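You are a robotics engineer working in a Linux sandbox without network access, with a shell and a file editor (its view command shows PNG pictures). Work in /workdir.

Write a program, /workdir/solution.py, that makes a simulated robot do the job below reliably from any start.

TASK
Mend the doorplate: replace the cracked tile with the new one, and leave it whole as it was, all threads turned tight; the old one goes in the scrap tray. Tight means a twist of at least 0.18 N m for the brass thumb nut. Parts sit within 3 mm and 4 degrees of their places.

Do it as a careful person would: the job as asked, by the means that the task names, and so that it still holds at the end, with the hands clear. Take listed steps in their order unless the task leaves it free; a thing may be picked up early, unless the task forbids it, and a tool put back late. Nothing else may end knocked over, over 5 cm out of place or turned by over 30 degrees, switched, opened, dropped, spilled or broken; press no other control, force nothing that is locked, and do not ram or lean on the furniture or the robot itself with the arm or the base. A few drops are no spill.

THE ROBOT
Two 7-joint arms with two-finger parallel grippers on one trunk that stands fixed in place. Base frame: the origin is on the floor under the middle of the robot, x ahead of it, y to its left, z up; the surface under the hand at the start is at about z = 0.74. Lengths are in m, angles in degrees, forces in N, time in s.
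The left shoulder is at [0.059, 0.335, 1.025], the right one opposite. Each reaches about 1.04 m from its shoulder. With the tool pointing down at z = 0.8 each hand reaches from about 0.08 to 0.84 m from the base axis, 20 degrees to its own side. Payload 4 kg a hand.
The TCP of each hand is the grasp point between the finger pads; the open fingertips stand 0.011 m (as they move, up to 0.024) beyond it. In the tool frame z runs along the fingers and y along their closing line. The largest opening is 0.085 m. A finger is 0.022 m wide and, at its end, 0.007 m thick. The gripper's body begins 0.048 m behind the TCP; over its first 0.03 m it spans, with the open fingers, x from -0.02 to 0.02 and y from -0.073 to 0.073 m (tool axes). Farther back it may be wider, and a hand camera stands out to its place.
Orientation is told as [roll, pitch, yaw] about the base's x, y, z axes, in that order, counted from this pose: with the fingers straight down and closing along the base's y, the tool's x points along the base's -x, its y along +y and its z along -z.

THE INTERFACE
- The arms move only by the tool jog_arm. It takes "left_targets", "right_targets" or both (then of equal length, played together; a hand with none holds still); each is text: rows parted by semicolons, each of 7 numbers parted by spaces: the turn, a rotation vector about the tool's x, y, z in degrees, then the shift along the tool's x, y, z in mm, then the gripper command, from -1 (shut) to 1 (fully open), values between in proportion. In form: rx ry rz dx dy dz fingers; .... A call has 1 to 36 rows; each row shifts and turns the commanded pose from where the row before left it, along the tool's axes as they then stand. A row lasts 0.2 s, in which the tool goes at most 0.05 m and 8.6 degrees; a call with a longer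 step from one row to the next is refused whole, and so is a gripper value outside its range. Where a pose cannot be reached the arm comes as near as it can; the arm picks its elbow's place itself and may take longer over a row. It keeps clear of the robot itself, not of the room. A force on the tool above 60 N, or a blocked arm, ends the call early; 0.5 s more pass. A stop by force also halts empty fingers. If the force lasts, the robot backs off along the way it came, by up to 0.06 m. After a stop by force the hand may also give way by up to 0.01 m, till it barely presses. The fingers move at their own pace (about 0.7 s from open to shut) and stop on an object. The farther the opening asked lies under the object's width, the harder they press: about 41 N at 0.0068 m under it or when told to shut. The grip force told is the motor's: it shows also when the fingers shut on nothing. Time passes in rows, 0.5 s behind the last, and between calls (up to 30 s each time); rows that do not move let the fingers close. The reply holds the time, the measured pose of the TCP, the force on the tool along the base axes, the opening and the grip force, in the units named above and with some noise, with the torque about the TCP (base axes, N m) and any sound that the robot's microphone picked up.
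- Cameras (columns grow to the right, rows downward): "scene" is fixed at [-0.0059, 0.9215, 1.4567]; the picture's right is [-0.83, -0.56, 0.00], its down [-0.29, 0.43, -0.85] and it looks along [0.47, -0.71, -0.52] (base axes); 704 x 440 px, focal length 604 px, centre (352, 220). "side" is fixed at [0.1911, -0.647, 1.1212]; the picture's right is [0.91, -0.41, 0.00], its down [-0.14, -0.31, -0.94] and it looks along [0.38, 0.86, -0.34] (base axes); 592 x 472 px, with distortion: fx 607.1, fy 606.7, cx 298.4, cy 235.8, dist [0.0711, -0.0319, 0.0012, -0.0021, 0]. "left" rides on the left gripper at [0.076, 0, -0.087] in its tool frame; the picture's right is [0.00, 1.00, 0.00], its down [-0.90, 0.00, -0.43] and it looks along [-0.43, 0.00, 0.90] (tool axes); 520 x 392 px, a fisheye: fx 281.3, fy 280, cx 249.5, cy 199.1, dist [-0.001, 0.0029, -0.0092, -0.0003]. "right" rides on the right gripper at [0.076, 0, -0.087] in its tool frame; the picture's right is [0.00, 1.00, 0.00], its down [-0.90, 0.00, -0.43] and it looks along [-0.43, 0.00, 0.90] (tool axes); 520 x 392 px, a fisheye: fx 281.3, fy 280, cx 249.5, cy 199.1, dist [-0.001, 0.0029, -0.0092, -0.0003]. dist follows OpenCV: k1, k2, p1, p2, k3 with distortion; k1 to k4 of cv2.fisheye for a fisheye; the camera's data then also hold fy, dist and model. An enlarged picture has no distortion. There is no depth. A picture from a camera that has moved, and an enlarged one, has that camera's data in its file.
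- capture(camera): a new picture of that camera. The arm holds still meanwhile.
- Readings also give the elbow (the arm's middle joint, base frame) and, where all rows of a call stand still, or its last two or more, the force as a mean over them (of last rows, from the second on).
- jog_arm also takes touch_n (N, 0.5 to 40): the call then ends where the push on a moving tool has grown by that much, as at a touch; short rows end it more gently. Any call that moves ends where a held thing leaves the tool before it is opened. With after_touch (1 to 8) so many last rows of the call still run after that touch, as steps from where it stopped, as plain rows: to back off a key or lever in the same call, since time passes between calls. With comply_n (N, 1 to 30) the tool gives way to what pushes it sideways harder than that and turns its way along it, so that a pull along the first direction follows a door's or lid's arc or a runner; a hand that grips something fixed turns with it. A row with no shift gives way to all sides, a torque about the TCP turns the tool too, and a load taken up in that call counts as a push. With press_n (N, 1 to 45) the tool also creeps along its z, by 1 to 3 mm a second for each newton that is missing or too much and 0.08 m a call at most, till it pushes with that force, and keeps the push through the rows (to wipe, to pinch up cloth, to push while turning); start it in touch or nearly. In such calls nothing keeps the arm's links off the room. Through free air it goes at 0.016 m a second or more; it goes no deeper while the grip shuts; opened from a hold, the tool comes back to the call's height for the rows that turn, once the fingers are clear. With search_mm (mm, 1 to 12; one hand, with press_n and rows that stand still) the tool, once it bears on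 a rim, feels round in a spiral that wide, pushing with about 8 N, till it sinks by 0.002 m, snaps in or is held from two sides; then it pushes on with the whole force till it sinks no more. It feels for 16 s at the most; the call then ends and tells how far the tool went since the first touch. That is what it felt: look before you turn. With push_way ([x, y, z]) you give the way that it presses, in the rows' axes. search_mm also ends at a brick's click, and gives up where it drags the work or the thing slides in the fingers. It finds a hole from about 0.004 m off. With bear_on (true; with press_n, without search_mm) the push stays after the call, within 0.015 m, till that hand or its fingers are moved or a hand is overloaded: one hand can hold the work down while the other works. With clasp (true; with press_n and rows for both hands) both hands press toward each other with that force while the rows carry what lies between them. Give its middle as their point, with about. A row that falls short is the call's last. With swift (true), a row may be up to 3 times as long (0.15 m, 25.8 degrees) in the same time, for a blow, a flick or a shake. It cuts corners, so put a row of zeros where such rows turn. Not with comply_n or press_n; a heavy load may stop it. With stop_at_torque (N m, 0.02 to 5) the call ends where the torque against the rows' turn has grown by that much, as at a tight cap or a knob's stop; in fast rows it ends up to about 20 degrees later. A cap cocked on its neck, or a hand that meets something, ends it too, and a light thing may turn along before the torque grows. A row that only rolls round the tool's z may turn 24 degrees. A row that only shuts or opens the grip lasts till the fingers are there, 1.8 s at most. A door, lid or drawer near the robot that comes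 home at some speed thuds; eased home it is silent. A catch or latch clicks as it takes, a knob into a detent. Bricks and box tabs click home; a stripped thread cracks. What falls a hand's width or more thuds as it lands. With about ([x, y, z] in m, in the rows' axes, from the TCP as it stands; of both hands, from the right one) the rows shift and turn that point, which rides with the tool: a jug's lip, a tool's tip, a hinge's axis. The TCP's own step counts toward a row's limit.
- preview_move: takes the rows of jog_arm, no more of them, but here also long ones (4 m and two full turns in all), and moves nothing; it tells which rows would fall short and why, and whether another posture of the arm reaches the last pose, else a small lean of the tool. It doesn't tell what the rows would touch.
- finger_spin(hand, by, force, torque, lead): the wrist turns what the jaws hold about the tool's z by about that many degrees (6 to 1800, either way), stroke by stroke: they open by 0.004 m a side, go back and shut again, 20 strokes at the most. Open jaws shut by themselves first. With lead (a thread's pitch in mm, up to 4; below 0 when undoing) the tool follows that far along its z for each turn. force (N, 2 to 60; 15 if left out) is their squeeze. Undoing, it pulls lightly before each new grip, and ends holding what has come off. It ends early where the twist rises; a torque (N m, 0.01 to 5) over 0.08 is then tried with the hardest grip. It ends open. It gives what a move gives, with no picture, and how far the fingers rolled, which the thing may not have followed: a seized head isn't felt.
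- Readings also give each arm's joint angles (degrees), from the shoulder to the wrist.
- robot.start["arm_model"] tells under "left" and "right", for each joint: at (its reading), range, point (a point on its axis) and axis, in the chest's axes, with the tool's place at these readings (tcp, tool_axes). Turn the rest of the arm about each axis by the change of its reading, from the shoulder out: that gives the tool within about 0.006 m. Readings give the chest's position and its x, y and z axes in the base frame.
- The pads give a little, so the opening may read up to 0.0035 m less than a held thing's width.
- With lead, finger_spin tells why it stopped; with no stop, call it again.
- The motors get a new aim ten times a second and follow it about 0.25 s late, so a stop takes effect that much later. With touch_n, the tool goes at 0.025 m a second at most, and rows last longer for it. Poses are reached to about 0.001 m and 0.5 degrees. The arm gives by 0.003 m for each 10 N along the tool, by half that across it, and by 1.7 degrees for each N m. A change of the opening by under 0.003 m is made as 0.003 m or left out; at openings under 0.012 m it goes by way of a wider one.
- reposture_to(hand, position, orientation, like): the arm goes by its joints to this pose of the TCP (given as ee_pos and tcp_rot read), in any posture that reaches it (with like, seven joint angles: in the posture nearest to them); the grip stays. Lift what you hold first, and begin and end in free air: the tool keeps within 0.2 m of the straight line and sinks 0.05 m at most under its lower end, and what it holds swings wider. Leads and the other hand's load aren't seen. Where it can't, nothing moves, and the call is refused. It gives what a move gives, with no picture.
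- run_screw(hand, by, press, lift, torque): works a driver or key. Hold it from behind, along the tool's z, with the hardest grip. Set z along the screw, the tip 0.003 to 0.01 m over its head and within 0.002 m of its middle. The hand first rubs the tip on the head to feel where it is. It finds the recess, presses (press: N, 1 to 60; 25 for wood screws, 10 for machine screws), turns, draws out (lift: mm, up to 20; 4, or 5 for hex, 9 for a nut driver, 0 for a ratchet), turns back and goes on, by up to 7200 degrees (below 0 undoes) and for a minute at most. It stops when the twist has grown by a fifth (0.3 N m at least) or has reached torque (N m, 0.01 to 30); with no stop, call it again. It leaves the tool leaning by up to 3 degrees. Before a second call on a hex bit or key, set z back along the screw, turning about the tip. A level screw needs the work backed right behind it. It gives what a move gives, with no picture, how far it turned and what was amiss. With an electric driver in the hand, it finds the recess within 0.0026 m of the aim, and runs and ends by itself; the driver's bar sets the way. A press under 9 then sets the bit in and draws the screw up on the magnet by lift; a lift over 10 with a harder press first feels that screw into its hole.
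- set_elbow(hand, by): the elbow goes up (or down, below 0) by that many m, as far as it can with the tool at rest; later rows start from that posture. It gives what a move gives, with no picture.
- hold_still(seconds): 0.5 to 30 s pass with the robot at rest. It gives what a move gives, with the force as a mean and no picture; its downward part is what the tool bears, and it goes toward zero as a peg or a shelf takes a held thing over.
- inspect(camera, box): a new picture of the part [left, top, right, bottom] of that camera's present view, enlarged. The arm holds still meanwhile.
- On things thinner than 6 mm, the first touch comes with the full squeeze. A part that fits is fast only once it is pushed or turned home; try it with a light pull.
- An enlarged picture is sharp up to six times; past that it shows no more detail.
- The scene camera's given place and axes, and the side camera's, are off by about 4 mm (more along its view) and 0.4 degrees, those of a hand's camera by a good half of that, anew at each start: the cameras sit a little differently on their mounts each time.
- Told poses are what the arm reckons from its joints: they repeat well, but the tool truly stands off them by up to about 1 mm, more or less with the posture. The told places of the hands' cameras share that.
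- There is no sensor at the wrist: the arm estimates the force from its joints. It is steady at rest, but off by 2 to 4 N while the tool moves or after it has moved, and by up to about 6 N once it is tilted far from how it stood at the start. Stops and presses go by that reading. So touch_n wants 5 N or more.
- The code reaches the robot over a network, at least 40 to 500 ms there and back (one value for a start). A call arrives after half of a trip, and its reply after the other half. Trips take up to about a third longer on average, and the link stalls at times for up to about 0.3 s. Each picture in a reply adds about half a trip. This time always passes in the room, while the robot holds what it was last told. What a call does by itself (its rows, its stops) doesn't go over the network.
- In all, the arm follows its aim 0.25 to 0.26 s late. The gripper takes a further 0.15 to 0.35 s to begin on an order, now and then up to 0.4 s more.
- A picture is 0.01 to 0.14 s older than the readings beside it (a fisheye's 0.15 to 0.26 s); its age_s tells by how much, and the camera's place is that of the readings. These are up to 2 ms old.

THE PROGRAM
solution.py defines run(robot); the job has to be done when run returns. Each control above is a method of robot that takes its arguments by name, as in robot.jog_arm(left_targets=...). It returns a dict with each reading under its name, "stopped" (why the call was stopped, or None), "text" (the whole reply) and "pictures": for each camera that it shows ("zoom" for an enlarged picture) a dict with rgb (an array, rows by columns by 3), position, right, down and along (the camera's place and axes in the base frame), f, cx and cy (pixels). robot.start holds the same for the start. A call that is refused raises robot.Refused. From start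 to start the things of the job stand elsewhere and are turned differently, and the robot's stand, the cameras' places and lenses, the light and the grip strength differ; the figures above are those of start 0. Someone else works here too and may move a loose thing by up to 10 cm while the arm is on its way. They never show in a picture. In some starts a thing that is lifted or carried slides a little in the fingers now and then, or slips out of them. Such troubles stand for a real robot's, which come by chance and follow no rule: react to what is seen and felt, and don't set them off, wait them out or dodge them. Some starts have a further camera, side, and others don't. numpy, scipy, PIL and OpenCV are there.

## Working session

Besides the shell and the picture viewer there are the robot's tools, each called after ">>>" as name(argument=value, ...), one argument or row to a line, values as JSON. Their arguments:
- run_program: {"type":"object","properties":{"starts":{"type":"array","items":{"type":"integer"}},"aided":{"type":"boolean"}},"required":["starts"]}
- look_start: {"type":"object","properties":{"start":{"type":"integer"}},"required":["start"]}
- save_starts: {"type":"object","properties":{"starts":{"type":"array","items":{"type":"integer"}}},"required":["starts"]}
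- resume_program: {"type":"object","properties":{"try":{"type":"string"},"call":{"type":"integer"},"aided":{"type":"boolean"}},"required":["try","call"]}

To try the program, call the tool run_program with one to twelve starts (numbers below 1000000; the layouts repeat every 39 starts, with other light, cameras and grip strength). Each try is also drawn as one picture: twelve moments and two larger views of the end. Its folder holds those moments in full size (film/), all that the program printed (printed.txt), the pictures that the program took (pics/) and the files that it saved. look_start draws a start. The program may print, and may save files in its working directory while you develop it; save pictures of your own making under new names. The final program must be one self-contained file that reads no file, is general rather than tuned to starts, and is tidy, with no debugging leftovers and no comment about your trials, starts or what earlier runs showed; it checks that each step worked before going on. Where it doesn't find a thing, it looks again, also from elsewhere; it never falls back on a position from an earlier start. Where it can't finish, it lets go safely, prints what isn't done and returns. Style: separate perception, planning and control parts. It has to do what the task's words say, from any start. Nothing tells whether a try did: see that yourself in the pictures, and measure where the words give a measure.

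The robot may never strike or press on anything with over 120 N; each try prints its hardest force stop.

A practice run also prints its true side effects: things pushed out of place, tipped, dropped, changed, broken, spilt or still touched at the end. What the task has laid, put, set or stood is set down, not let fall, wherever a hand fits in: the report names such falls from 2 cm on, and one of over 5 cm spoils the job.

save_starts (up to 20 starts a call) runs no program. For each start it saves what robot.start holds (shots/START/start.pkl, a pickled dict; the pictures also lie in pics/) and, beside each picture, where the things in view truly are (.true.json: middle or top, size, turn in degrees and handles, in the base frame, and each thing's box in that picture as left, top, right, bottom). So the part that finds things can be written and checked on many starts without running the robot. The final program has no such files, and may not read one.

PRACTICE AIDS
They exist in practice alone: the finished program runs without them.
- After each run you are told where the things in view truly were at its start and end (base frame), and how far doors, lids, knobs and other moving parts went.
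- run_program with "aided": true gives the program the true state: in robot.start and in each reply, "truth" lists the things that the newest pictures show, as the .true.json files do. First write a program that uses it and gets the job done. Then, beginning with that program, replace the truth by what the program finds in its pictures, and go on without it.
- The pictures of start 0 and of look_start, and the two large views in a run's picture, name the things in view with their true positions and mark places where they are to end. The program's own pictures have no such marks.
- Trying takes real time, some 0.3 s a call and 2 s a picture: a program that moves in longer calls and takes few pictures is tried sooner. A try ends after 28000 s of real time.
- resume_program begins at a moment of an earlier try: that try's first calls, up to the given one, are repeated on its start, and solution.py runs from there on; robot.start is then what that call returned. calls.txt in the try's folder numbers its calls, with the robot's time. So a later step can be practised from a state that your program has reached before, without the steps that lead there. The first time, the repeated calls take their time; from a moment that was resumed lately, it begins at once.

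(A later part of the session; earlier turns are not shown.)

```bash
cd /workdir && cat src/50_job.py; cat dev/debug.py; cat dev/ed.py
```

```text
# ======================================================================================
# The job
# ======================================================================================

WORK_AREA = (0.6, -0.05), 0.55      # the middle and the radius of what the hands can reach


class Bench:
    """What is known of the things on the table, and the ways of looking that keep it up to date."""

    def __init__(self, robot):
        self.robot = robot
        self.hands = {side: Hand(robot, side) for side in SIDES}
        self.cameras = {name: Camera(picture) for name, picture in robot.start['pictures'].items() if name not in SIDES}
        self.active = None
        self.z = TABLE_Z
        self.table = None
        self.plate = None
        self.plate_home = None
        self.plate_shape = PLATE
        self.things = {}            # what lies loose on the table: name -> (part, pose)

    def use(self, hand):
        """Gives the bench to this hand."""
        if self.active is not hand:
            for other in self.hands.values():
                if other is not hand:
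                    other.rest()
            self.active = hand
        if not hand.calibrated and self.table:
            self.calibrate(hand)

    def travel(self, hand, goal):
        height = self.z + 0.085
        if hand.part:
            height = self.z + CARRY_HEIGHT + hand.pose[2, 3] - hand.part_pose[2, 3]
        hand.travel(goal, height)

    def look(self, name, points=None):
        """A view from the named camera, with whatever its hand holds masked out."""
        if name in self.cameras:
            return View(take_picture(self.robot, name, self.cameras[name], points))
        hand = self.hands[name]
        view = hand.look(points)
        if hand.part:
            view.hide(hand.part.hull(hand.part_pose, 2 * MM))
        return view

    def viewpoints(self, hand, pose, height):
        """Takes the hand over the pose and yields at three yaws, so that no glare spoils every view."""
        place = within_reach(hand.side, pose_at([*pose[:2, 3], self.z + height]))[:3, 3]
        way = 1 if hand.yaw < middle_yaw(hand.side, hand.aim[:3, 3]) else -1
        for turn in (-120, 0, 120):
            self.travel(hand, pose_at(place, middle_yaw(hand.side, place) + way * turn))
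            yield

    def is_it(self, view, part, pose):
        """Tells the part from pictures of it, from its twin and from a nut that is already on its stud."""
        if pose is None or not -0.012 < pose[2, 3] - self.z < 0.055 or np.linalg.norm(tilt_of(pose)) > 35:
            return False
        if part in (NEW_TILE, OLD_TILE):
            return is_chipped(view, pose) == (part is OLD_TILE)
        return True

    def scan(self, name, part, middle, reach, heights=(0,), skip=()):
        """Looks over an area for the part, then at the likely places enlarged."""
        whole = self.look(name)
        found = [hit for height in heights for hit in match(whole, part, [*middle, self.z + height], reach)]
        for score, guess in sorted(found, key=lambda hit: -hit[0])[:4]:
            if score > 0.28 and all(gap(guess, other) > 0.02 for other in skip):
                view = self.look(name, part.hull(guess, 0.02))
                pose = measure(view, part, guess)
                if self.is_it(view, part, pose):
                    return pose
        return None

    def search(self, part, heights=(0,), skip=()):
        """Finds the part anywhere on the table: with every camera as it stands, then with the hands elsewhere."""
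        def sweeps():
            yield from ('right', *self.cameras, 'left')
            for hand in self.hands.values():
                if self.active in (None, hand) or not self.active.part:
                    self.use(hand)
                    for x, y in ((0.45, 0.05), (0.5, 0.3)):
                        for _ in self.viewpoints(hand, pose_at((x, y * SIDES[hand.side], 0)), 0.29):
                            yield hand.side
                    hand.rest()
            yield from self.cameras

        for name in sweeps():
            pose = self.scan(name, part, *WORK_AREA, heights, skip)
            if pose is not None:
                return pose
        raise Trouble(f'the {part.name} is nowhere to be seen')

    def locate(self, hand, part, guess, play=None, skip=()):
        """The part's pose: where it should be, else near there from other sides, else anywhere."""
        view = self.look(hand.side, part.hull(guess, 0.015))
        pose = measure(view, part, guess, play)
        if self.is_it(view, part, pose):
            return pose
        heights = (3 * MM, BACK_TOP, NUT_SEAT) if part.tips else (0,)
        for _ in self.viewpoints(hand, guess, 0.15):
            pose = self.scan(hand.side, part, guess[:2, 3], 0.2, heights, skip)
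            if pose is not None:
                break
        else:
            pose = self.search(part, heights, skip)
            self.use(hand)
        return turned_like(part, pose, guess)

    def see_plate(self, hand):
        pose = self.locate(hand, self.plate_shape, self.plate)
        self.plate = pose_at([*pose[:2, 3], self.z], yaw_of(pose))

    def approach_plate(self, hand, hover):
        """Brings the hand to a pose in the plate's frame and sees that the plate is still there."""
        self.use(hand)
        for _ in range(3):
            before = self.plate
            self.travel(hand, within_reach(hand.side, before @ hover))
            self.see_plate(hand)
            if not differs(before, self.plate):
                return
            self.plate_home = self.plate @ np.linalg.inv(before) @ self.plate_home
        raise Trouble('the doorplate does not stay put')

    def calibrate(self, hand):
        """Finds how the hand's camera sits, from views of the plate from three sides; returns the views."""
        for _ in range(3):
            views = [hand.look() for _ in self.viewpoints(hand, self.plate, 0.13)]
            play = LYING if self.table else (*LYING[:2], 5 * MM, *LYING[3:])
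            found = fit(views, self.plate_shape, self.plate, play, 8 * MM, calibrate=True)
            if found.good:
                hand.camera.mount, hand.calibrated = found.mount, True
                self.plate = pose_at([*found.pose[:2, 3], self.z], yaw_of(found.pose))
                return views
            self.see_plate(hand)
        raise Trouble(f'the {hand.side} camera gives no steady view of the doorplate')

    def free_spot(self, part, near, sides, yaws, **needs):
        others = list(self.things.values())
        if part is not PLATE:
            others.append((PLATE, self.plate))
        return self.table.spot(part, near, sides, others, yaws, **needs)


def differs(a, b, distance=8 * MM, angle=8):
    change = np.linalg.inv(a) @ b
    return np.linalg.norm(change[:3, 3]) > distance or Rotation.from_matrix(change[:3, :3]).magnitude() > np.radians(angle)


class Job:
    """The steps of the repair. Each one looks first and checks its result."""

    def __init__(self, robot):
        self.bench = Bench(robot)
        self.hand = None            # the hand that works at the plate
        self.pocket = None          # the seat of the seven, in the plate's frame
        self.done_up = set(STUDS_X)     # the studs that bear a tight nut

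    def steps(self):
        nuts = list(zip(('left', 'right'), STUDS_X))
        return [('finding the things', self.survey),
                ('measuring the doorplate', self.study_plate),
                *[(f'taking off the {name} nut', partial(self.take_off_nut, x)) for name, x in nuts],
                ('taking off the frame', self.take_off_frame),
                ('putting the cracked tile in the scrap tray', self.scrap_old_tile),
                ('fitting the new tile', self.fit_new_tile),
                ('fitting the frame', self.fit_frame),
                *[(f'doing up the {name} nut', partial(self.fit_nut, x)) for name, x in nuts],
                ('leaving the doorplate where it lay', self.put_plate_back)]

    # ---- finding ---------------------------------------------------------------------

    def survey(self):
        bench = self.bench
        plate = bench.search(PLATE)
        bench.plate = pose_at([*plate[:2, 3], bench.z], yaw_of(plate))
        bench.things[TRAY.name] = TRAY, bench.search(TRAY)
        bench.things[NEW_TILE.name] = NEW_TILE, bench.search(NEW_TILE, (8 * MM,), [plate])
        spans = {side: span(side, plate[:3, 3]) for side in SIDES}
        self.hand = bench.hands['right' if spans['right'] < UPRIGHT_REACH else min(spans, key=spans.get)]

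    def study_plate(self):
        """Calibrates the camera, feels how high the plate lies, reads its digits and maps the table."""
        bench, hand = self.bench, self.hand
        wide = [View(bench.robot.start['pictures'][side], hidden=gripper_solids(other.start, FULL_OPENING))
                for side, other in bench.hands.items()]
        bench.use(hand)
        views = bench.calibrate(hand)
        self.feel_height()
        found = fit(views, PLATE, bench.plate, (*LYING[:2], 0.1 * MM, 0.03, 0.03, 5), 8 * MM, calibrate=True)
        hand.camera.mount = found.mount
        views = [view.mounted(found.mount) for view in views]
        bench.plate, x = find_seven(views, pose_at([*found.pose[:2, 3], bench.z], yaw_of(found.pose)))
        bench.plate_home = bench.plate
        bench.table = Table(views + wide, bench.plate)
        self.pocket = pose_at((x, 0, POCKET_FLOOR))

    def feel_height(self):
        """Sets the fingertips on the plate's back, on both sides of the frame."""
        bench, hand = self.bench, self.hand
        hand.set_opening(0.075)
        touch = self.easiest(pose_at((0, 0, BACK_TOP + finger_reach(0.075))))
        goal = bench.plate @ touch
        if not reaches(hand.side, raised(goal, LOOK_HEIGHT)):
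            return
        bench.travel(hand, raised(goal, 0.035))
        error = hand.lower_to(goal, 10 * MM)
        hand.go(raised(goal, LOOK_HEIGHT))
        if abs(error) < 8 * MM:
            bench.z += error
            bench.plate = raised(bench.plate, error)

    def easiest(self, local):
        """Of a hand pose in the plate's frame and the same turned by half, the one that twists the wrist less."""
        return min((local, local @ pose_at(yaw=180)), key=lambda pose: twist_of(self.hand.side, self.bench.plate @ pose))

    # ---- picking and placing -----------------------------------------------------------

    def handle(self, hand, part, pose, deliver, goal=None):
        """Picks the part up and calls `deliver`, which returns None when done and else where the part now lies.

        A part that has moved, or has slipped, is looked for again. One that this hand cannot take
        upright is first brought to a free place where it can.
        """
        bench = self.bench
        for _ in range(10):
            user = hand if hand.part else self.choose_hand(hand, part, pose)
            try:
                if not user.part:
                    guess, grasp = pose, choose_grasp(user.side, part, pose, goal)
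                    pose = self.look_before_grasp(user, part, guess, grasp)
                    if differs(guess, pose):
                        continue
                    self.grip(user, part, pose, grasp)
                    self.lift(user)
                pose = deliver() if user is hand and user.grasp.plain else self.park(user, [hand.side])
                if pose is None:
                    return
            except Slipped as slip:
                print(f'{slip}; looking for it again')
                if user.last_held is not None:
                    pose = pose_at([*user.last_held[:2, 3], bench.z], yaw_of(user.last_held))
                self.withdraw(user)
        raise Trouble(f'the {part.name} could not be brought to its place')

    def choose_hand(self, hand, part, pose):
        for user in (hand, *self.bench.hands.values()):
            if choose_grasp(user.side, part, pose):
                return user
        raise Trouble(f'the {part.name} lies out of reach')

    def look_before_grasp(self, hand, part, guess, grasp):
        bench = self.bench
        bench.use(hand)
        hand.opening = min(grasp.width + 0.016 + abs(grasp.skew) * 0.7 * MM, FULL_OPENING)
        bench.travel(hand, backed_off(grasp_pose(guess, grasp), LOOK_HEIGHT))
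        pose = bench.locate(hand, part, guess, skip=self.twins(part))
        tilt = tilt_of(pose) if np.linalg.norm(tilt_of(pose)) > 3 else (0, 0)
        return pose_at([*pose[:2, 3], max(pose[2, 3], bench.z)], yaw_of(pose), tilt)

    def twins(self, part):
        """Where things that look like the part are known to be."""
        bench = self.bench
        fitted = [bench.plate @ pose_at((x, 0, NUT_SEAT)) for x in self.done_up if part is NUT]
        return fitted + [pose for other, pose in bench.things.values() if other is part]

    def reach_down(self, hand, part, goal):
        hand.last_held = None
        self.bench.travel(hand, backed_off(goal, 0.03))
        if hand.feel(goal) > 2.5 * MM:
            raise Slipped(f'the fingers met something on their way down to the {part.name}')

    def grip(self, hand, part, pose, grasp):
        self.reach_down(hand, part, grasp_pose(pose, grasp))
        hand.shut_on(part, grasp)

    def lift(self, hand):
        height = max(self.bench.z + CARRY_HEIGHT - hand.part_pose[2, 3], 0.015)
        hand.go(raised(hand.aim, height), 6 * MM)

    def withdraw(self, hand):
        """Opens the fingers and draws them back."""
        if hand.part or hand.opening < hand.width + 4 * MM:
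            hand.let_go()
        hand.go(backed_off(hand.aim, 0.02), 10 * MM)
        hand.go(within_reach(hand.side, raised(hand.aim, max(self.bench.z + 0.09 - hand.aim[2, 3], 0.02))))

    def carry_over(self, hand, place):
        self.bench.travel(hand, raised(place, self.bench.z + CARRY_HEIGHT - place[2, 3]) @ np.linalg.inv(hand.hold))

    def see_hold(self, hand, points=()):
        """Measures how the part lies in the fingers; returns the view, which shows the points too."""
        view = hand.look(np.vstack([hand.part.hull(hand.part_pose, 4 * MM), *points]))
        pose = measure(view, hand.part, hand.part_pose, HELD)
        if pose is not None:
            hand.hold = np.linalg.inv(hand.pose) @ pose
        view.hide(hand.part.hull(hand.part_pose, 1 * MM))
        return view

    def set_down(self, hand, place):
        """Lowers the held part till it stands; lets go only if that is at the height of the place."""
        self.carry_over(hand, place)
        self.see_hold(hand)
        goal = place @ np.linalg.inv(hand.hold)
        hand.go(raised(goal, 0.035))
        if abs(hand.lower_to(goal)) > 3 * MM:
            self.lift(hand)
            return False
        self.withdraw(hand)
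        return True

    def park(self, hand, sides=()):
        """Sets the held part down on bare table that the given hands reach too; returns its pose."""
< truncated lines 317-338 >
...       for nudge in ((0, 0), (0, 0), (0, 0), (0.6, 0), (-0.6, 0), (0, 0.6), (0, -0.6), (1.1, 0), (-1.1, 0)):
            goal = self.take_aim(seat) @ pose_at([*np.multiply(nudge, MM), 0]) @ np.linalg.inv(hand.hold)
            hand.settle(raised(goal, entry + 2 * MM))
            short = hand.lower_to(goal)
            if short > entry / 2 and hand.part is NUT:
                hand.wiggle(0.7 * MM)
                short = hand.lower_to(goal)
            if abs(short) < min(entry / 2, 4 * MM):
                return
            self.lift(hand)
        raise Trouble(f'the {hand.part.name} does not go into its place')

    def take_aim(self, seat):
        """Holds the part by its seat and measures both in one picture; returns the seat's pose."""
        bench, hand = self.bench, self.hand
        for _ in range(3):
            before = bench.plate
            aside = (hand.part is NUT) * 0.02 * (before @ seat @ np.linalg.inv(hand.hold))[:3, 0]
            self.carry_over(hand, moved(before @ seat, aside))
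            nearby = transform(hand.pose, box((-0.11, 0), (-0.056, 0.056), (0,))) * (1, 1, 0) + (0, 0, bench.z + BACK_TOP)
            view = self.see_hold(hand, [nearby])
            found = fit([view], BACK if hand.part is NUT else bench.plate_shape, before, KNOWN)
            if found.support > 0.5:
                bench.plate = pose_at([*found.pose[:2, 3], bench.z], yaw_of(found.pose))
                break
            bench.see_plate(hand)
            if not differs(before, bench.plate):
                return bench.plate @ seat
            bench.plate_home = bench.plate @ np.linalg.inv(before) @ bench.plate_home
        else:
            raise Trouble('the doorplate does not stay put')
        plate = pose_at((found.pose @ seat)[:3, 3], yaw_of(found.pose)) @ pose_at(-seat[:3, 3])
        if hand.part is NUT:
            tip = fit([view], STUD_TIP, plate @ pose_at((seat[0, 3], 0, STUD_TOP)), (1 * MM, 1 * MM, 0.01 * MM, 0.01, 0.01, 0.01), 1.5 * MM)
            if tip.good:
                plate = tip.pose @ pose_at((-seat[0, 3], 0, -STUD_TOP))
        return plate @ seat

    def misplaced(self, part, seat):
        """Looks at a part that was let go in its seat; returns None if it lies right, else its pose."""
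        bench, hand = self.bench, self.hand
        bench.see_plate(hand)
        pose = bench.locate(hand, part, bench.plate @ seat, (*LYING[:2], 3 * MM, 3, 3, 5), self.twins(part))
        return pose if differs(bench.plate @ seat, pose, 2.5 * MM, 3) else None

    def slide_plate(self, goal):
        """Draws the plate over the table by its frame."""
        bench, hand = self.bench, self.hand
        seat = pose_at((0, 0, FRAME_SEAT))
        local = self.easiest(seat @ plain_grasp(FRAME).hand)
        hand.opening = 0.075
        bench.approach_plate(hand, backed_off(local, LOOK_HEIGHT))
        self.grip(hand, FRAME, bench.plate @ seat, Grasp(FRAME.size[1], np.linalg.inv(seat) @ local))
        goal = goal()
        hand.go(goal @ local, 8 * MM)
        bench.plate = goal
        self.withdraw(hand)
        bench.see_plate(hand)

    # ---- the steps ---------------------------------------------------------------------

    def draw_plate_near(self):
        bench, side = self.bench, self.hand.side
        studs = [(x, 0, 0) for x in STUDS_X]
        if span(side, transform(bench.plate, studs)).max() > UPRIGHT_REACH + 0.01:
            self.slide_plate(lambda: bench.free_spot(PLATE, bench.plate, [side], [yaw_of(bench.plate)], works=studs))

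    def nut_grip(self, x):
        """The hand's pose at the tight nut, in the plate's frame."""
        return pose_at((x, 0, NUT_SEAT)) @ plain_grasp(NUT).hand

    def take_off_nut(self, x):
        hand = self.hand
        seat = self.loosen_nut(x)
        self.done_up.remove(x)
        with suppress(Slipped):
            self.free_nut(x, seat)
        self.handle(hand, NUT, hand.pose @ np.linalg.inv(plain_grasp(NUT).hand), partial(self.put_aside, x))

    def loosen_nut(self, x):
        """Breaks the nut loose, pressing harder if the plate turns along; returns the hand's pose at the nut."""
        bench, hand = self.bench, self.hand
        press = FIRM_PRESS
        for _ in range(4):
            self.draw_plate_near()
            position = (bench.plate @ self.nut_grip(x))[:3, 3]
            start = nearest(yaw_of(bench.plate), middle_yaw(hand.side, position) - 165, NUT_FLATS)
            local = self.nut_grip(x) @ pose_at(yaw=start - yaw_of(bench.plate))
            hand.opening = NUT_OPENING + 5 * MM
            bench.approach_plate(hand, backed_off(local, LOOK_HEIGHT))
            seat = bench.plate @ local
            with suppress(Slipped):
                self.reach_down(hand, NUT, seat)
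                grip_nut(hand, press)
                turn_nut(hand, NUT_FLATS, 5)
                wind(hand, hand.yaw, seat[2, 3])
                plate = measure(bench.look(hand.side), PLATE, bench.plate, reach=0.08)
                if plate is None or not differs(bench.plate, plate, 0.03, 15):
                    return seat
                bench.plate = plate
                press += FIRM_PRESS / 2
            self.withdraw(hand)
        raise Trouble('the thumb nut does not come loose')

    def free_nut(self, x, seat):
        """Undoes the loose nut and lifts it off its stud, unless the plate comes up with it."""
        bench, hand = self.bench, self.hand
        done = NUT_FLATS
        for wanted in 360 * (THREAD_TURNS + np.array([0.75, 2, 4])):
            unscrew(hand, seat, done, wanted)
            hand.shut_on(NUT, plain_grasp(NUT))
            hand.go(raised(hand.aim, 0.015), 4 * MM)
            plate = measure(bench.look(hand.side), PLATE, bench.plate, LOOSE)
            if plate is None or transform(plate, (x, 0, 0))[2] < bench.z + 5 * MM:
                return
            hand.go(raised(hand.aim, -0.015), 4 * MM)
            hand.let_go()
            done = wanted
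        raise Trouble('the thumb nut does not come off its stud')

    def take_off_frame(self):
        bench, seat = self.bench, pose_at((0, 0, FRAME_SEAT))
        bench.approach_plate(self.hand, backed_off(self.easiest(seat @ plain_grasp(FRAME).hand), LOOK_HEIGHT))
        self.handle(self.hand, FRAME, bench.plate @ seat, partial(self.put_aside, FRAME.name))
        bench.plate_shape = BARE_PLATE

    def scrap_old_tile(self):
        bench = self.bench
        bench.approach_plate(self.hand, backed_off(self.easiest(self.pocket @ plain_grasp(OLD_TILE).hand), LOOK_HEIGHT))
        tray = bench.things[TRAY.name][1]
        hand = self.hand
        if span(hand.side, tray[:3, 3]) > UPRIGHT_REACH - 0.03:
            hand = bench.hands[min(SIDES, key=lambda side: span(side, tray[:3, 3]))]

        def deliver():
            for _ in range(3):
                guess = bench.things[TRAY.name][1]
                twist = hand.yaw - middle_yaw(hand.side, guess[:3, 3])
                yaw = yaw_of(hand.part_pose) + np.clip(twist, -150, 150) - twist
                self.carry_over(hand, pose_at([*guess[:2, 3], bench.z], yaw))
                tray = bench.locate(hand, TRAY, pose_at([*guess[:2, 3], bench.z], yaw_of(guess)))
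                bench.things[TRAY.name] = TRAY, tray
                place = pose_at([*tray[:2, 3], bench.z + TRAY_FLOOR], yaw)
                if gap(guess, tray) < 0.02 and self.set_down(hand, place):
                    pose = bench.locate(hand, OLD_TILE, place)
                    return pose if differs(place, pose, 0.025, 30) else None
            raise Trouble('the cracked tile does not come to rest in the scrap tray')

        self.handle(hand, OLD_TILE, bench.plate @ self.pocket, deliver)

    def fit_part(self, part, seat, entry):
        def deliver():
            self.fit_in(seat, entry)
            self.withdraw(self.hand)
            self.bench.plate_shape = PLATE if part is FRAME else BARE_PLATE
            return self.misplaced(part, seat)

        self.handle(self.hand, part, self.bench.things.pop(part.name)[1], deliver, self.bench.plate @ seat)

    def fit_new_tile(self):
        self.fit_part(NEW_TILE, self.pocket, BACK_TOP - POCKET_FLOOR)

    def fit_frame(self):
        self.fit_part(FRAME, pose_at((0, 0, FRAME_SEAT)), STUD_TOP - FRAME_SEAT)

    def fit_nut(self, x):
        bench, hand = self.bench, self.hand
        thread_start = NUT_SEAT + THREAD_TURNS * THREAD_PITCH

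        def deliver():
            local = self.easiest(self.nut_grip(x))
            self.fit_in(pose_at((x, 0, thread_start), yaw_of(local @ hand.hold)), STUD_TOP - thread_start)
            hand.part = None
            twist = screw_down(hand, pose_at([*hand.part_pose[:2, 3], (bench.plate @ local)[2, 3]]))
            self.withdraw(hand)
            pose = self.misplaced(NUT, pose_at((x, 0, NUT_SEAT)))
            if pose is None and twist:
                print(f'The thumb nut is done up with {twist:.2f} N m.')
                return None
            raise Trouble('the thumb nut does not get tight on its seat')

        self.draw_plate_near()
        self.handle(hand, NUT, bench.things.pop(x)[1], deliver)
        self.done_up.add(x)

    def put_plate_back(self):
        bench = self.bench
        for _ in range(2):
            if differs(bench.plate_home, bench.plate, 1.5 * MM, 1.5):
                self.slide_plate(lambda: bench.plate_home)

    def finish(self):
        """Sets down whatever is still held and takes the hands away."""
        for hand in self.bench.hands.values():
            with suppress(Trouble, self.bench.robot.Refused):
                if hand.part and hand.part_pose[2, 3] > self.bench.z + STUD_TOP:
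                    self.park(hand)
            with suppress(Trouble, self.bench.robot.Refused):
                if hand.part:
                    hand.feel(raised(hand.aim, self.bench.z - hand.part_pose[2, 3]))
                if hand.aim[2, 3] < self.bench.z + 0.08:
                    self.withdraw(hand)
            with suppress(Trouble, self.bench.robot.Refused):
                hand.rest()


def run(robot):
    job = Job(robot)
    steps = job.steps()
    try:
        while steps:
            steps[0][1]()
            steps.pop(0)
        print('The doorplate is mended.')
    except (Trouble, robot.Refused) as trouble:
        print(f'Stopped because {trouble}. Not done: ' + ', '.join(name for name, _ in steps) + '.')
    job.finish()


# ---------------- development logging (not part of the final file) ----------------
import pickle, traceback, time as _time
np.set_printoptions(precision=1, suppress=True, linewidth=200)
_LOG = open('log.txt', 'w', buffering=1)
_S = {'t': 0, 'calls': 0, 'pics': [], 'depth': 0}
def _p(*a): print('%6.1f c%d' % (_S['t'], _S['calls']), *a, file=_LOG)
def _d(p): return 'None' if p is None else '%s y%.1f t%s' % (p[:3, 3] * 1000, yaw_of(p), tilt_of(p))
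class _Robot:
    def __init__(s, r): s.r = r; s.start = r.start; s.Refused = r.Refused
    def __getattr__(s, n):
        def f(**k):
            try: out = getattr(s.r, n)(**k)
            except s.r.Refused as e: _p('REFUSED', n, k, e); raise
            _S['calls'] += 1; _S['t'] = out.get('time_s', _S['t'])
            if out.get('stopped') and 'as much as was asked' not in out['stopped']: _p('   stopped:', out['stopped'][:200])
            for key in out:
                if 'sound' in key or 'heard' in key: _p('   SOUND', key, out[key])
            return out
        return f
def _wrap(owner, name, say):
    old = getattr(owner, name) if owner else globals()[name]
    def new(*a, **k):
        out = old(*a, **k); text = say(out, *a, **k)
        if text: _p(text)
        return out
    setattr(owner, name, new) if owner else globals().__setitem__(name, new)
_wrap(None, 'fit', lambda o, views, part, guess, *a, **k: '      fit %s %.2f/%.2f %s d%s' % (part.name, o.support, o.in_view, _d(o.pose), (o.pose[:3, 3] - guess[:3, 3]) * 1000) + (' mount %s' % _d(o.mount) if k.get('calibrate') else ''))
_wrap(None, 'measure', lambda o, view, part, *a, **k: '    MEASURE FAILED %s' % part.name if o is None else None)
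_wrap(None, 'match', lambda o, view, part, c, reach, *a, **k: reach > 0.02 and '      match %s r%.2f %s' % (part.name, reach, ' '.join('%.2f%s' % (s, p[:2, 3] * 1000) for s, p in o)))
_wrap(None, 'choose_grasp', lambda o, side, part, *a, **k: None if o is None or o.plain else '    grasp %s skew %d %s' % (side, o.skew, _d(o.hand)))
_wrap(Hand, 'feel', lambda o, h, goal: '  feel %s short %.1f xy%s F%s w%.1f %s' % (h.side, o * 1000, (h.pose[:2, 3] - goal[:2, 3]) * 1000, np.array(h.reading[h.side + '_ft_force']), h.width * 1000, 'touch' if h.reading['stopped'] else ''))
def _settle(self, goal, old=Hand.settle):
    errs = []; move = self.move
    def logged(g, *a, **k): move(g, *a, **k); errs.append(str((self.pose[:2, 3] - goal[:2, 3]) * 1000))
    self.move = logged
    try: old(self, goal)
    finally: del self.move
    _p('  settle', *errs, 'yaw %.2f' % nearest(yaw_of(self.pose) - yaw_of(goal), 0))
Hand.settle = _settle
_wrap(Hand, 'shut_on', lambda o, h, part, g: '  shut %s w%.1f f%.0f %s' % (part.name, h.width * 1000, h.reading[h.side + '_gripper_force'], _d(h.pose)))
_wrap(Hand, 'wiggle', lambda o, h, r: '  WIGGLE z%.1f' % (h.pose[2, 3] * 1000))
_wrap(None, 'turn_nut', lambda o, h, angle, *a, **k: '  turn %.0f yaw %.0f w%.1f z%.1f F%s T%.2f j7 %.0f' % (angle, h.yaw, h.width * 1000, h.pose[2, 3] * 1000, np.array(h.reading[h.side + '_ft_force']), h.torque, h.reading[h.side + '_joint angles'][6]))
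_wrap(Job, 'see_hold', lambda o, j, h, *a: '  hold %s' % _d(h.hold))
_wrap(Job, 'park', lambda o, j, h, *a: '  parked %s' % _d(o))
_wrap(Job, 'feel_height', lambda o, j: '  level %.1f' % (j.bench.z * 1000))
_wrap(Job, 'slide_plate', lambda o, j, g: '  SLID to %s' % _d(j.bench.plate))
_steps = Job.steps
def _logged(job):
    def one(name, step):
        def f():
            _p('==', name, _d(job.bench.plate))
            pickle.dump({'bench': {k: v for k, v in vars(job.bench).items() if k in ('z', 'plate', 'plate_home')}, 'things': {k: (p.name, q) for k, (p, q) in job.bench.things.items()}}, open('state_%03d.pkl' % _S['calls'], 'wb'))
            try: step()
            except Exception: _p(traceback.format_exc()); raise
            if name.startswith('measuring'): cv2.imwrite('table.png', job.bench.table.free[::-1, ::-1].astype('u1') * 255)
        return name, f
    return [one(*s) for s in _steps(job)]
Job.steps = _logged
_run = run
def run(robot):
    t = _time.time(); _run(_Robot(robot)); _p('end'); print('sim %.0f s, real %.0f s' % (_S['t'], _time.time() - t))
def sub(f,a,b,n=1):
    s=open(f).read(); assert s.count(a)>=1,(f,a); assert n==0 or s.count(a)==1,('many',f,a); open(f,'w').write(s.replace(a,b))
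def between(f,a,b,new):
    s=open(f).read(); i=s.index(a); j=s.index(b,i) if b else len(s); open(f,'w').write(s[:i]+new+s[j:])
H='src/00_head.py';P='src/10_parts.py'; Q='src/20_perception.py'; L='src/30_planning.py'; C='src/40_control.py'; J='src/50_job.py'; D='dev/debug.py'
```

```bash
cd /workdir && sed -n 310,345p src/50_job.py; ls runs | tail; nproc; free -g; cat dev/pix.py dev/t10.py dev/cam.py
```

```text
            self.lift(hand)
            return False
        self.withdraw(hand)
        return True

    def park(self, hand, sides=()):
        """Sets the held part down on bare table that the given hands reach too; returns its pose."""
        bench, part = self.bench, hand.part
        for _ in range(4):
            yaws = yaw_of(hand.part_pose) + (np.array([0, 15, -15, 30, -30, 45, -45, 60, -60, 90]) if part is FRAME else [0])
            spot = bench.free_spot(part, hand.part_pose, [hand.side, *sides], yaws, room=0.03 if hand.grasp.plain else 0.08)
            if part is not FRAME:
                limit = 150 if hand.grasp.plain else 0
                twist = hand.yaw - middle_yaw(hand.side, spot[:3, 3])
                spot = spot @ pose_at(yaw=np.clip(twist, -limit, limit) - twist)
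            if self.set_down(hand, spot):
                return spot
            bench.table.strike_out(part, spot)
        raise Trouble(f'the {part.name} finds no firm place on the table')

    def put_aside(self, name):
        """Parks the held part and sees that it lies there."""
        part = self.hand.part
        self.bench.things[name] = part, self.bench.locate(self.hand, part, self.park(self.hand), skip=self.twins(part))

    def fit_in(self, seat, entry):
        """Lowers the held part into its seat on the plate, which it enters `entry` higher up."""
        bench, hand = self.bench, self.hand
        for nudge in ((0, 0), (0, 0), (0, 0), (0.6, 0), (-0.6, 0), (0, 0.6), (0, -0.6), (1.1, 0), (-1.1, 0)):
            goal = self.take_aim(seat) @ pose_at([*np.multiply(nudge, MM), 0]) @ np.linalg.inv(hand.hold)
            hand.settle(raised(goal, entry + 2 * MM))
            short = hand.lower_to(goal)
            if short > entry / 2 and hand.part is NUT:
                hand.wiggle(0.7 * MM)
                short = hand.lower_to(goal)
            if abs(short) < min(entry / 2, 4 * MM):
014_start13
014_start2
014_start21
014_start3
014_start9
015_start0
016_start1
016_start17
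016_start3
016_start30
2
               total        used        free      shared  buff/cache   available
Mem:               3           0           3           0           0           3
Swap:              0           0           0
import sys,glob,re,os
def pics(run):
    calls=[int(l.split()[0]) for l in open(f'/workdir/runs/{run}/calls.txt') if l.split()[0].isdigit() and ('inspect' in l or 'capture' in l)]
    files=sorted((f for f in glob.glob(f'/workdir/runs/{run}/pics/*.png') if not os.path.basename(f).startswith('000_')),key=lambda f:int(os.path.basename(f).split('_')[0]))
    return dict(zip(calls,files))
if __name__=='__main__':
    p=pics(sys.argv[1]); print(' '.join(p[int(c)] for c in sys.argv[2:]))
import sys; sys.path.insert(0,'/workdir/dev')
from sol import *; from cam import load; from pix import pics
np.set_printoptions(precision=1,suppress=True)
def draw(v,part,pose,size=640):
    e=find_edges(v,part,pose,0.8*MM); m=np.abs(e.misfit(v,pose)); px=v.project(transform(pose,e.points))
    k=size/max(v.rgb.shape[:2]); im=cv2.resize(v.rgb[...,::-1].astype('u1'),None,fx=k,fy=k,interpolation=cv2.INTER_CUBIC)
    noise=np.hypot(part.slack,0.3*e.scale)
    for p,w,d in zip(px,e.weight,m):
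        c=(0,0,255) if w==0 else (255,0,255) if d>3*noise else (0,255,255) if w<0.7 else (0,255,0)
        cv2.circle(im,(int((p[0]+.5)*k),int((p[1]+.5)*k)),2,c,-1)
    out=np.zeros((size,size,3),'u1'); out[:im.shape[0],:im.shape[1]]=im; return out
def mount(t,yaw=0,tilt=(0,0)): return pose_at(np.array(t)*MM,yaw,tilt)
if __name__=='__main__':
    M3=mount((-1,-2,1.1),0,(-0.2,0)); M30=mount((1.8,.3,-1.8),0,(-.3,.1))
    cases=[('016_start3',149,M3,FRAME,(555.5,-70.3,739.4),-90.1),('016_start30',319,M30,FRAME,(663.9,-163.4,765),-44.8),('016_start3',216,M3,NEW_TILE,(378.8,-72.6,751.6),-90),
      ('016_start3',170,mount((-1.3,2.1,-5.8),.1,(-.2,.1)),OLD_TILE,(379.6,-72.9,751.7),-90.2),('016_start30',269,M30,NEW_TILE,(664.4,-164.4,793.7),-44.2),('016_start30',434,M30,PLATE,(665.9,-162.3,740),-45.8)]
    ims=[]
    for run,c,m,part,p,y in cases:
        v=View(load(pics(run)[c]),m); r=fit([v],part,pose_at(np.array(p)*MM,y),LYING); print(run,c,r.support,r.pose[:3,3]*1000); ims.append(draw(v,part,r.pose))
    cv2.imwrite('/workdir/pics/m1.png',np.vstack([np.hstack(ims[:3]),np.hstack(ims[3:])]))
import numpy as np, cv2, json, pickle, glob
def project(c,P):
    d=np.asarray(P,float)-np.asarray(c['position'])
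    x=d@np.asarray(c['right']); y=d@np.asarray(c['down']); z=d@np.asarray(c['along'])
    m=c.get('model'); fx=c['f']; fy=c.get('fy',fx)
    if m=='fisheye':
        r=np.hypot(x,y); th=np.arctan2(r,z); k=c['dist']; t2=th*th
        s=th*(1+t2*(k[0]+t2*(k[1]+t2*(k[2]+t2*k[3]))))/np.maximum(r,1e-9); a,b=x*s,y*s; ok=th<1.1
    else:
        ok=z>0.02; z=np.maximum(z,0.02); a,b=x/z,y/z
        if m=='radial':
            k1,k2,p1,p2,k3=c['dist']; r2=a*a+b*b; ok&=r2<0.8; s=1+r2*(k1+r2*(k2+r2*k3))
            a,b=a*s+2*p1*a*b+p2*(r2+2*a*a), b*s+p1*(r2+2*b*b)+2*p2*a*b
    return np.stack([fx*a+c['cx'],fy*b+c['cy']],-1),ok
def ortho(c,z,x0,x1,y0,y1,res):
    X,Y=np.meshgrid(np.arange(x1,x0,-res),np.arange(y1,y0,-res),indexing='ij')
    uv,ok=project(c,np.stack([X,Y,np.full_like(X,z)],-1)); uv[~ok]=-100
    return cv2.remap(c['rgb'],uv[...,0].astype(np.float32),uv[...,1].astype(np.float32),cv2.INTER_LINEAR)
def load(f):
    c=json.load(open(f[:-4]+'.json')); c['rgb']=cv2.imread(f)[...,::-1].copy(); return c
def truth(s):
    th={}
    for f in glob.glob(f'/workdir/shots/{s}/pics/*.true.json'):
        for t in json.load(open(f))['things']:
            if 'centre' in t: th[t['name']]=t
    return th
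```

```bash
cd /workdir && for s in 1 3 30; do echo == $s; grep -E "turn -|==.*nut" runs/016_start$s/log.txt | cut -c1-100 | awk '/doing/{print; next} {a[NR]=$0; print}' | sed -n '/doing up the left/,$p' | grep -v "turn -[0-9][0-9][0-9]" | cut -c8-100; done | head -120; grep -n -B8 -A3 "left the tool" runs/016_start17/log.txt | cut -c1-200
```

```text
== 1
c352 == doing up the left nut [ 638.6 -135.6  739.3] y-25.6 t[0. 0.]
c426   turn -15 yaw -10 w23.9 z802.4 F[-4.1 -1.4  9.5] T-0.09 j7 108
c427   turn -15 yaw -25 w23.9 z802.4 F[-3.3 -1.6  9.3] T-0.05 j7 94
c428   turn -15 yaw -40 w23.9 z802.2 F[-2.9 -1.5  8.2] T-0.13 j7 82
c429   turn -15 yaw -55 w23.9 z802.1 F[-2.6 -1.1  6.5] T0.11 j7 68
c430   turn -6 yaw -61 w23.9 z802.1 F[-3.  -3.3  8.3] T0.11 j7 63
c431   turn -6 yaw -67 w23.9 z802.1 F[-2.8 -2.3  8.1] T-0.04 j7 58
c432   turn -15 yaw -82 w23.9 z802.0 F[-1.5 -2.1  7.5] T0.19 j7 45
c433   turn -6 yaw -88 w23.9 z802.0 F[-2.7 -2.   8. ] T0.04 j7 40
c434   turn -15 yaw -103 w23.9 z802.0 F[-3.6 -2.2  7.1] T0.08 j7 27
c435   turn -15 yaw -118 w23.9 z802.1 F[-2.9 -0.4  7.8] T-0.02 j7 15
c436   turn -15 yaw -133 w23.9 z802.0 F[-2.4 -2.   7.7] T0.33 j7 2
c437   turn -6 yaw -139 w24.4 z801.8 F[-3.5 -1.9  7.9] T0.27 j7 -3
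c444 == doing up the right nut [ 638.5 -136.1  739.3] y-26.2 t[0. 0.]
c485   turn -15 yaw -12 w25.6 z802.7 F[-3.1 -1.1  5.2] T0.02 j7 134
c486   turn -15 yaw -27 w25.6 z802.6 F[-4.6 -1.   5.6] T0.00 j7 119
c487   turn -15 yaw -42 w25.6 z802.6 F[-3.  -2.4  6.1] T-0.09 j7 104
c488   turn -15 yaw -57 w25.6 z802.5 F[-3.  -1.6  6.5] T-0.12 j7 89
c489   turn -15 yaw -72 w25.6 z802.4 F[-2.8 -1.3  6.2] T0.11 j7 75
c490   turn -6 yaw -78 w25.6 z802.4 F[-3.7 -3.   5.5] T0.14 j7 69
c491   turn -6 yaw -84 w25.6 z802.4 F[-2.3 -3.1  5.5] T0.07 j7 63
c492   turn -6 yaw -90 w25.6 z802.3 F[-2.3 -2.3  5.4] T0.11 j7 58
c493   turn -6 yaw -96 w25.6 z802.2 F[-2.5 -1.3  5.8] T0.05 j7 52
c494   turn -15 yaw -111 w26.0 z802.0 F[-2.2 -0.6  3.6] T0.19 j7 38
c495   turn -6 yaw -117 w26.0 z801.5 F[-2.4 -0.7  5.3] T0.14 j7 32
c496   turn -6 yaw -123 w25.6 z800.9 F[-1.6 -0.8  2.6] T0.19 j7 26
c497   turn -6 yaw -129 w24.8 z800.5 F[-1.   0.2  2. ] T-0.15 j7 20
c498   turn -15 yaw -144 w24.4 z800.1 F[ 1.  -0.1  2.6] T0.42 j7 6
== 3
c247 == doing up the left nut [379.5 -73.6 739.4] y-90.0 t[0. 0.]
c286   turn -15 yaw -195 w24.0 z802.7 F[-2.8 -2.7  9.4] T-0.08 j7 -29
c287   turn -15 yaw -210 w24.0 z802.6 F[-2.  -2.2  9.4] T-0.05 j7 -41
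c288   turn -15 yaw -225 w24.0 z802.5 F[-2.5 -3.5 10.9] T-0.07 j7 -54
c289   turn -15 yaw -240 w24.0 z802.4 F[-3.1 -4.2  9.6] T0.05 j7 -66
c290   turn -15 yaw -255 w24.0 z802.3 F[-2.4 -3.1  9.4] T-0.06 j7 -79
c291   turn -15 yaw -270 w24.0 z802.1 F[-2.1 -2.9 10.6] T-0.04 j7 -93
c292   turn -15 yaw -285 w24.0 z802.0 F[-1.8 -2.5 10.9] T-0.13 j7 -106
c293   turn -15 yaw -300 w24.0 z801.9 F[-2.4 -2.9 11.3] T-0.06 j7 -120
c296   turn -15 yaw 15 w25.7 z802.2 F[-1.3 -1.1  9.1] T0.05 j7 102
c297   turn -15 yaw -0 w25.7 z802.2 F[-1.1 -2.5 10. ] T0.08 j7 90
c298   turn -6 yaw -6 w25.7 z802.1 F[-0.8 -2.2  8.7] T0.10 j7 84
c299   turn -6 yaw -12 w25.7 z801.8 F[-1.1 -3.2  9.2] T0.08 j7 79
c300   turn -6 yaw -18 w24.3 z801.0 F[ 0.8 -1.5  7.5] T0.11 j7 74
c301   turn -6 yaw -24 w24.0 z800.9 F[ 1.2 -2.4  8.1] T-0.03 j7 69
c302   turn -15 yaw -39 w24.0 z800.9 F[ 0.5 -2.8  7.9] T-0.03 j7 56
c303   turn -15 yaw -54 w24.0 z800.8 F[ 0.9 -2.7  7.8] T0.16 j7 44
c304   turn -6 yaw -60 w24.3 z800.8 F[ 1.1 -2.7  9.1] T0.25 j7 39
c305   turn -6 yaw -66 w24.3 z800.7 F[-1.3 -2.4  7.8] T0.52 j7 34
c312 == doing up the right nut [378.3 -73.8 739.4] y-90.6 t[0. 0.]
c353   turn -15 yaw -196 w24.0 z802.8 F[-2.4 -2.6 12.3] T-0.02 j7 -29
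c354   turn -15 yaw -211 w24.0 z802.6 F[-2.5 -5.4 13.1] T0.10 j7 -39
c355   turn -6 yaw -217 w24.0 z802.3 F[-3.3 -5.3 12.9] T-0.02 j7 -44
c356   turn -15 yaw -232 w24.0 z802.3 F[-3.5 -5.6 12.2] T-0.10 j7 -55
c357   turn -15 yaw -247 w24.0 z802.1 F[-4.8 -4.8 13.3] T-0.03 j7 -66
c358   turn -15 yaw -262 w24.0 z802.2 F[-4.4 -5.3 13.2] T0.00 j7 -77
c359   turn -15 yaw -277 w24.0 z802.0 F[-5.4 -5.4 11.3] T-0.01 j7 -89
c360   turn -15 yaw -292 w24.0 z801.4 F[-4.7 -1.9 11.3] T0.09 j7 -99
c361   turn -15 yaw -307 w24.0 z801.3 F[-5.9 -2.  12. ] T0.02 j7 -111
c362   turn -15 yaw -322 w24.0 z801.2 F[-5.7 -2.1 11.1] T-0.10 j7 -123
c363   turn -9 yaw -331 w24.0 z801.2 F[-4.5 -1.3 11.2] T0.03 j7 -130
c366   turn -15 yaw -16 w24.0 z801.1 F[-0.6  0.5  9.4] T-0.16 j7 82
c367   turn -15 yaw -31 w24.0 z801.0 F[-1.6 -0.4 10.8] T0.05 j7 70
c368   turn -15 yaw -46 w24.0 z800.9 F[-2.2 -0.6  9.9] T0.16 j7 56
c369   turn -6 yaw -52 w24.0 z800.9 F[-1.8 -0.4 10.6] T0.44 j7 52
== 30
c319 == doing up the left nut [ 663.4 -163.6  739.7] y-44.4 t[0. 0.]
c344   turn -90 yaw -314 w25.6 z809.5 F[-4.8 -0.9  3.1] T0.05 j7 -119
c365   turn -15 yaw 1 w24.0 z802.9 F[-2.6 -4.4  8.6] T0.01 j7 122
c366   turn -15 yaw -14 w24.0 z802.7 F[-3.3 -4.   7.1] T0.02 j7 107
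c367   turn -15 yaw -29 w24.0 z802.7 F[-2.4 -4.1  7.7] T-0.02 j7 93
c368   turn -15 yaw -44 w24.0 z802.6 F[-3.  -4.6  7.8] T0.09 j7 80
c369   turn -15 yaw -59 w24.0 z802.5 F[-5.4 -2.8  8. ] T0.06 j7 65
c370   turn -15 yaw -74 w24.0 z802.5 F[-2.7 -5.   6.7] T0.08 j7 52
c371   turn -15 yaw -89 w24.0 z802.3 F[-1.1 -1.   6.8] T0.14 j7 38
c372   turn -15 yaw -104 w24.4 z802.2 F[-1.6 -1.3  8.4] T0.29 j7 25
c373   turn -6 yaw -110 w24.8 z802.0 F[-2.3 -2.9  8.5] T0.43 j7 20
c380 == doing up the right nut [ 665.  -163.9  739.7] y-45.8 t[0. 0.]
c421   turn -15 yaw -31 w25.6 z802.7 F[-2.6 -0.8  7.7] T-0.04 j7 122
c422   turn -15 yaw -46 w25.6 z802.7 F[-3.7 -0.9  8.6] T-0.08 j7 107
c423   turn -15 yaw -61 w25.6 z802.6 F[-3.9 -1.6  7.3] T0.13 j7 93
c424   turn -6 yaw -67 w25.6 z802.6 F[-1.1  0.2  7. ] T0.00 j7 87
c425   turn -15 yaw -82 w25.6 z802.5 F[-1.   0.8  6.6] T-0.02 j7 73
c426   turn -15 yaw -97 w25.6 z802.2 F[-2.1  0.2  5.8] T0.13 j7 59
c427   turn -6 yaw -103 w25.6 z802.2 F[-1.3  0.6  5.9] T0.10 j7 53
c428   turn -15 yaw -118 w25.6 z802.1 F[-0.9 -0.7  6.3] T0.28 j7 39
c429   turn -6 yaw -124 w25.6 z802.1 F[-0.7  0.   4.3] T0.28 j7 33
174- 599.0 c304       fit thumb nut 0.75/1.00 [603.3 105.9 773.2] y-133.6 t[ 1.  -0.1] d[-0.8  1.   0.7]
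175- 599.0 c304       fit thumb nut 0.75/1.00 [603.3 105.9 773.2] y-133.6 t[ 1.1 -0.1] d[0.2 0.1 0.7]
176- 599.0 c304       fit thumb nut 0.16/1.00 [591.6 114.6 772.3] y-133.6 t[-0.2  0. ] d[-1.5 -0.3 -0.3]
177- 599.0 c304 == doing up the right nut [541.3  39.  739.5] y-133.6 t[0. 0.]
178- 603.7 c309       fit thumb nut 0.85/1.00 [416.   40.  740.7] y136.2 t[-0.4 -0.1] d[0.3 0.1 0.5]
179- 603.7 c309       fit thumb nut 0.86/1.00 [416.   40.  740.7] y136.2 t[-0.4 -0.1] d[-0.7  0.1  0.5]
180- 608.1 c311   feel right short -0.0 xy[-0.4  0.3] F[-0.1 -0.6  2. ] w41.2 
181- 610.1 c312   shut thumb nut w24.0 f38 [415.5  40.3 770.8] y-43.7 t[0.1 0.2]
182: 612.6 c313    stopped: stopped in row 9 (right hand): the held thing left the tool; the commanded pose is now the measured one
183- 619.0 c320       fit thumb nut 0.04/1.00 [411.4  40.7 738.6] y136.3 t[ 0.6 -3.8] d[-4.5  0.4 -0.9]
184- 619.0 c320       fit thumb nut 0.10/1.00 [405.4  29.2 739.6] y136.3 t[ 0.3 -2.1] d[ 0.5 -1.1  0.1]
185- 619.0 c320     MEASURE FAILED thumb nut
```

```bash
cd /workdir && ls runs/016_start3; cat runs/016_start3/printed.txt | head; for s in 1 3 30; do echo == $s; grep -E "turn -?[0-9][0-9][0-9]|turn 30 |==.*nut|shut thumb" runs/016_start$s/log.txt | awk '{if($3=="turn") printf "%s@%s:%s ", $4,$6,$7; else if ($3=="shut") printf "[shut %s %s] ", $6,$7; else printf "\n%s %s: ", $4,$7}'; echo; done
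```

```text
calls.txt
film
film.png
log.txt
pics
printed.txt
solution.py
state_000.pkl
state_018.pkl
state_033.pkl
state_081.pkl
state_129.pkl
state_149.pkl
state_187.pkl
state_216.pkl
state_247.pkl
state_312.pkl
state_376.pkl
table.png
The thumb nut is done up with 0.55 N m.
The thumb nut is done up with 0.46 N m.
The doorplate is mended.
sim 819 s, real 1546 s
== 1

taking left: 30@-297:w23.9 330@3:w25.6 330@3:w23.9 330@3:w25.2 330@3:w26.0 330@3:w23.9 330@3:w25.6 330@3:w26.0 [shut w23.9 f26] 
taking right: 30@-296:w23.9 330@4:w25.6 330@4:w23.9 330@4:w25.6 330@4:w26.0 330@4:w23.9 330@4:w25.6 330@4:w26.0 [shut w23.9 f26] 
doing left: [shut w23.9 f25] -120@-325:w23.9 -330@-325:w23.9 -330@-325:w25.6 -330@-325:w25.6 -330@-325:w23.9 -330@-325:w23.9 -300@-295:w25.6 
doing right: [shut w23.9 f23] -120@-327:w23.9 -330@-327:w25.6 -330@-327:w25.6 -330@-327:w23.9 -330@-327:w25.2 -330@-327:w26.0 -300@-297:w23.9 
== 3

taking left: 30@-273:w24.0 330@27:w25.7 330@27:w24.0 330@27:w24.0 330@27:w24.0 330@27:w25.1 330@27:w25.9 330@27:w24.0 [shut w25.7 f40] 
taking right: 30@-272:w24.0 330@28:w25.7 330@28:w24.0 330@28:w24.0 330@28:w24.0 330@28:w24.0 330@28:w24.0 330@28:w24.0 [shut w25.7 f40] 
doing left: [shut w25.7 f40] -210@-300:w25.1 -330@-300:w24.0 -330@-300:w24.0 -330@-300:w24.0 -330@-300:w24.0 -330@-300:w24.0 -210@-180:w24.0 
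doing right: [shut w25.7 f40] -240@-331:w25.7 -330@-331:w24.0 -330@-331:w24.0 -330@-331:w24.0 -330@-331:w24.0 -330@-331:w24.0 -180@-181:w24.0 
== 30

taking left: 30@-285:w26.0 330@15:w24.0 330@15:w25.6 330@15:w25.6 330@15:w24.0 330@15:w25.6 330@15:w25.6 330@15:w24.0 [shut w25.6 f32] 
taking right: 30@-314:w24.0 330@-14:w25.6 330@-14:w24.0 330@-14:w25.6 330@-14:w25.6 330@-14:w24.0 330@-14:w25.6 330@-14:w25.6 [shut w24.0 f29] 
doing left: [shut w25.6 f32] -330@-314:w24.0 -330@-314:w25.6 -330@-314:w25.6 -330@-314:w24.0 -330@-314:w25.6 -330@-314:w25.6 
doing right: [shut w24.0 f30] -120@-346:w24.0 -330@-346:w25.6 -330@-346:w25.6 -330@-346:w24.0 -330@-346:w25.6 -330@-346:w25.6 -300@-316:w24.0 
```

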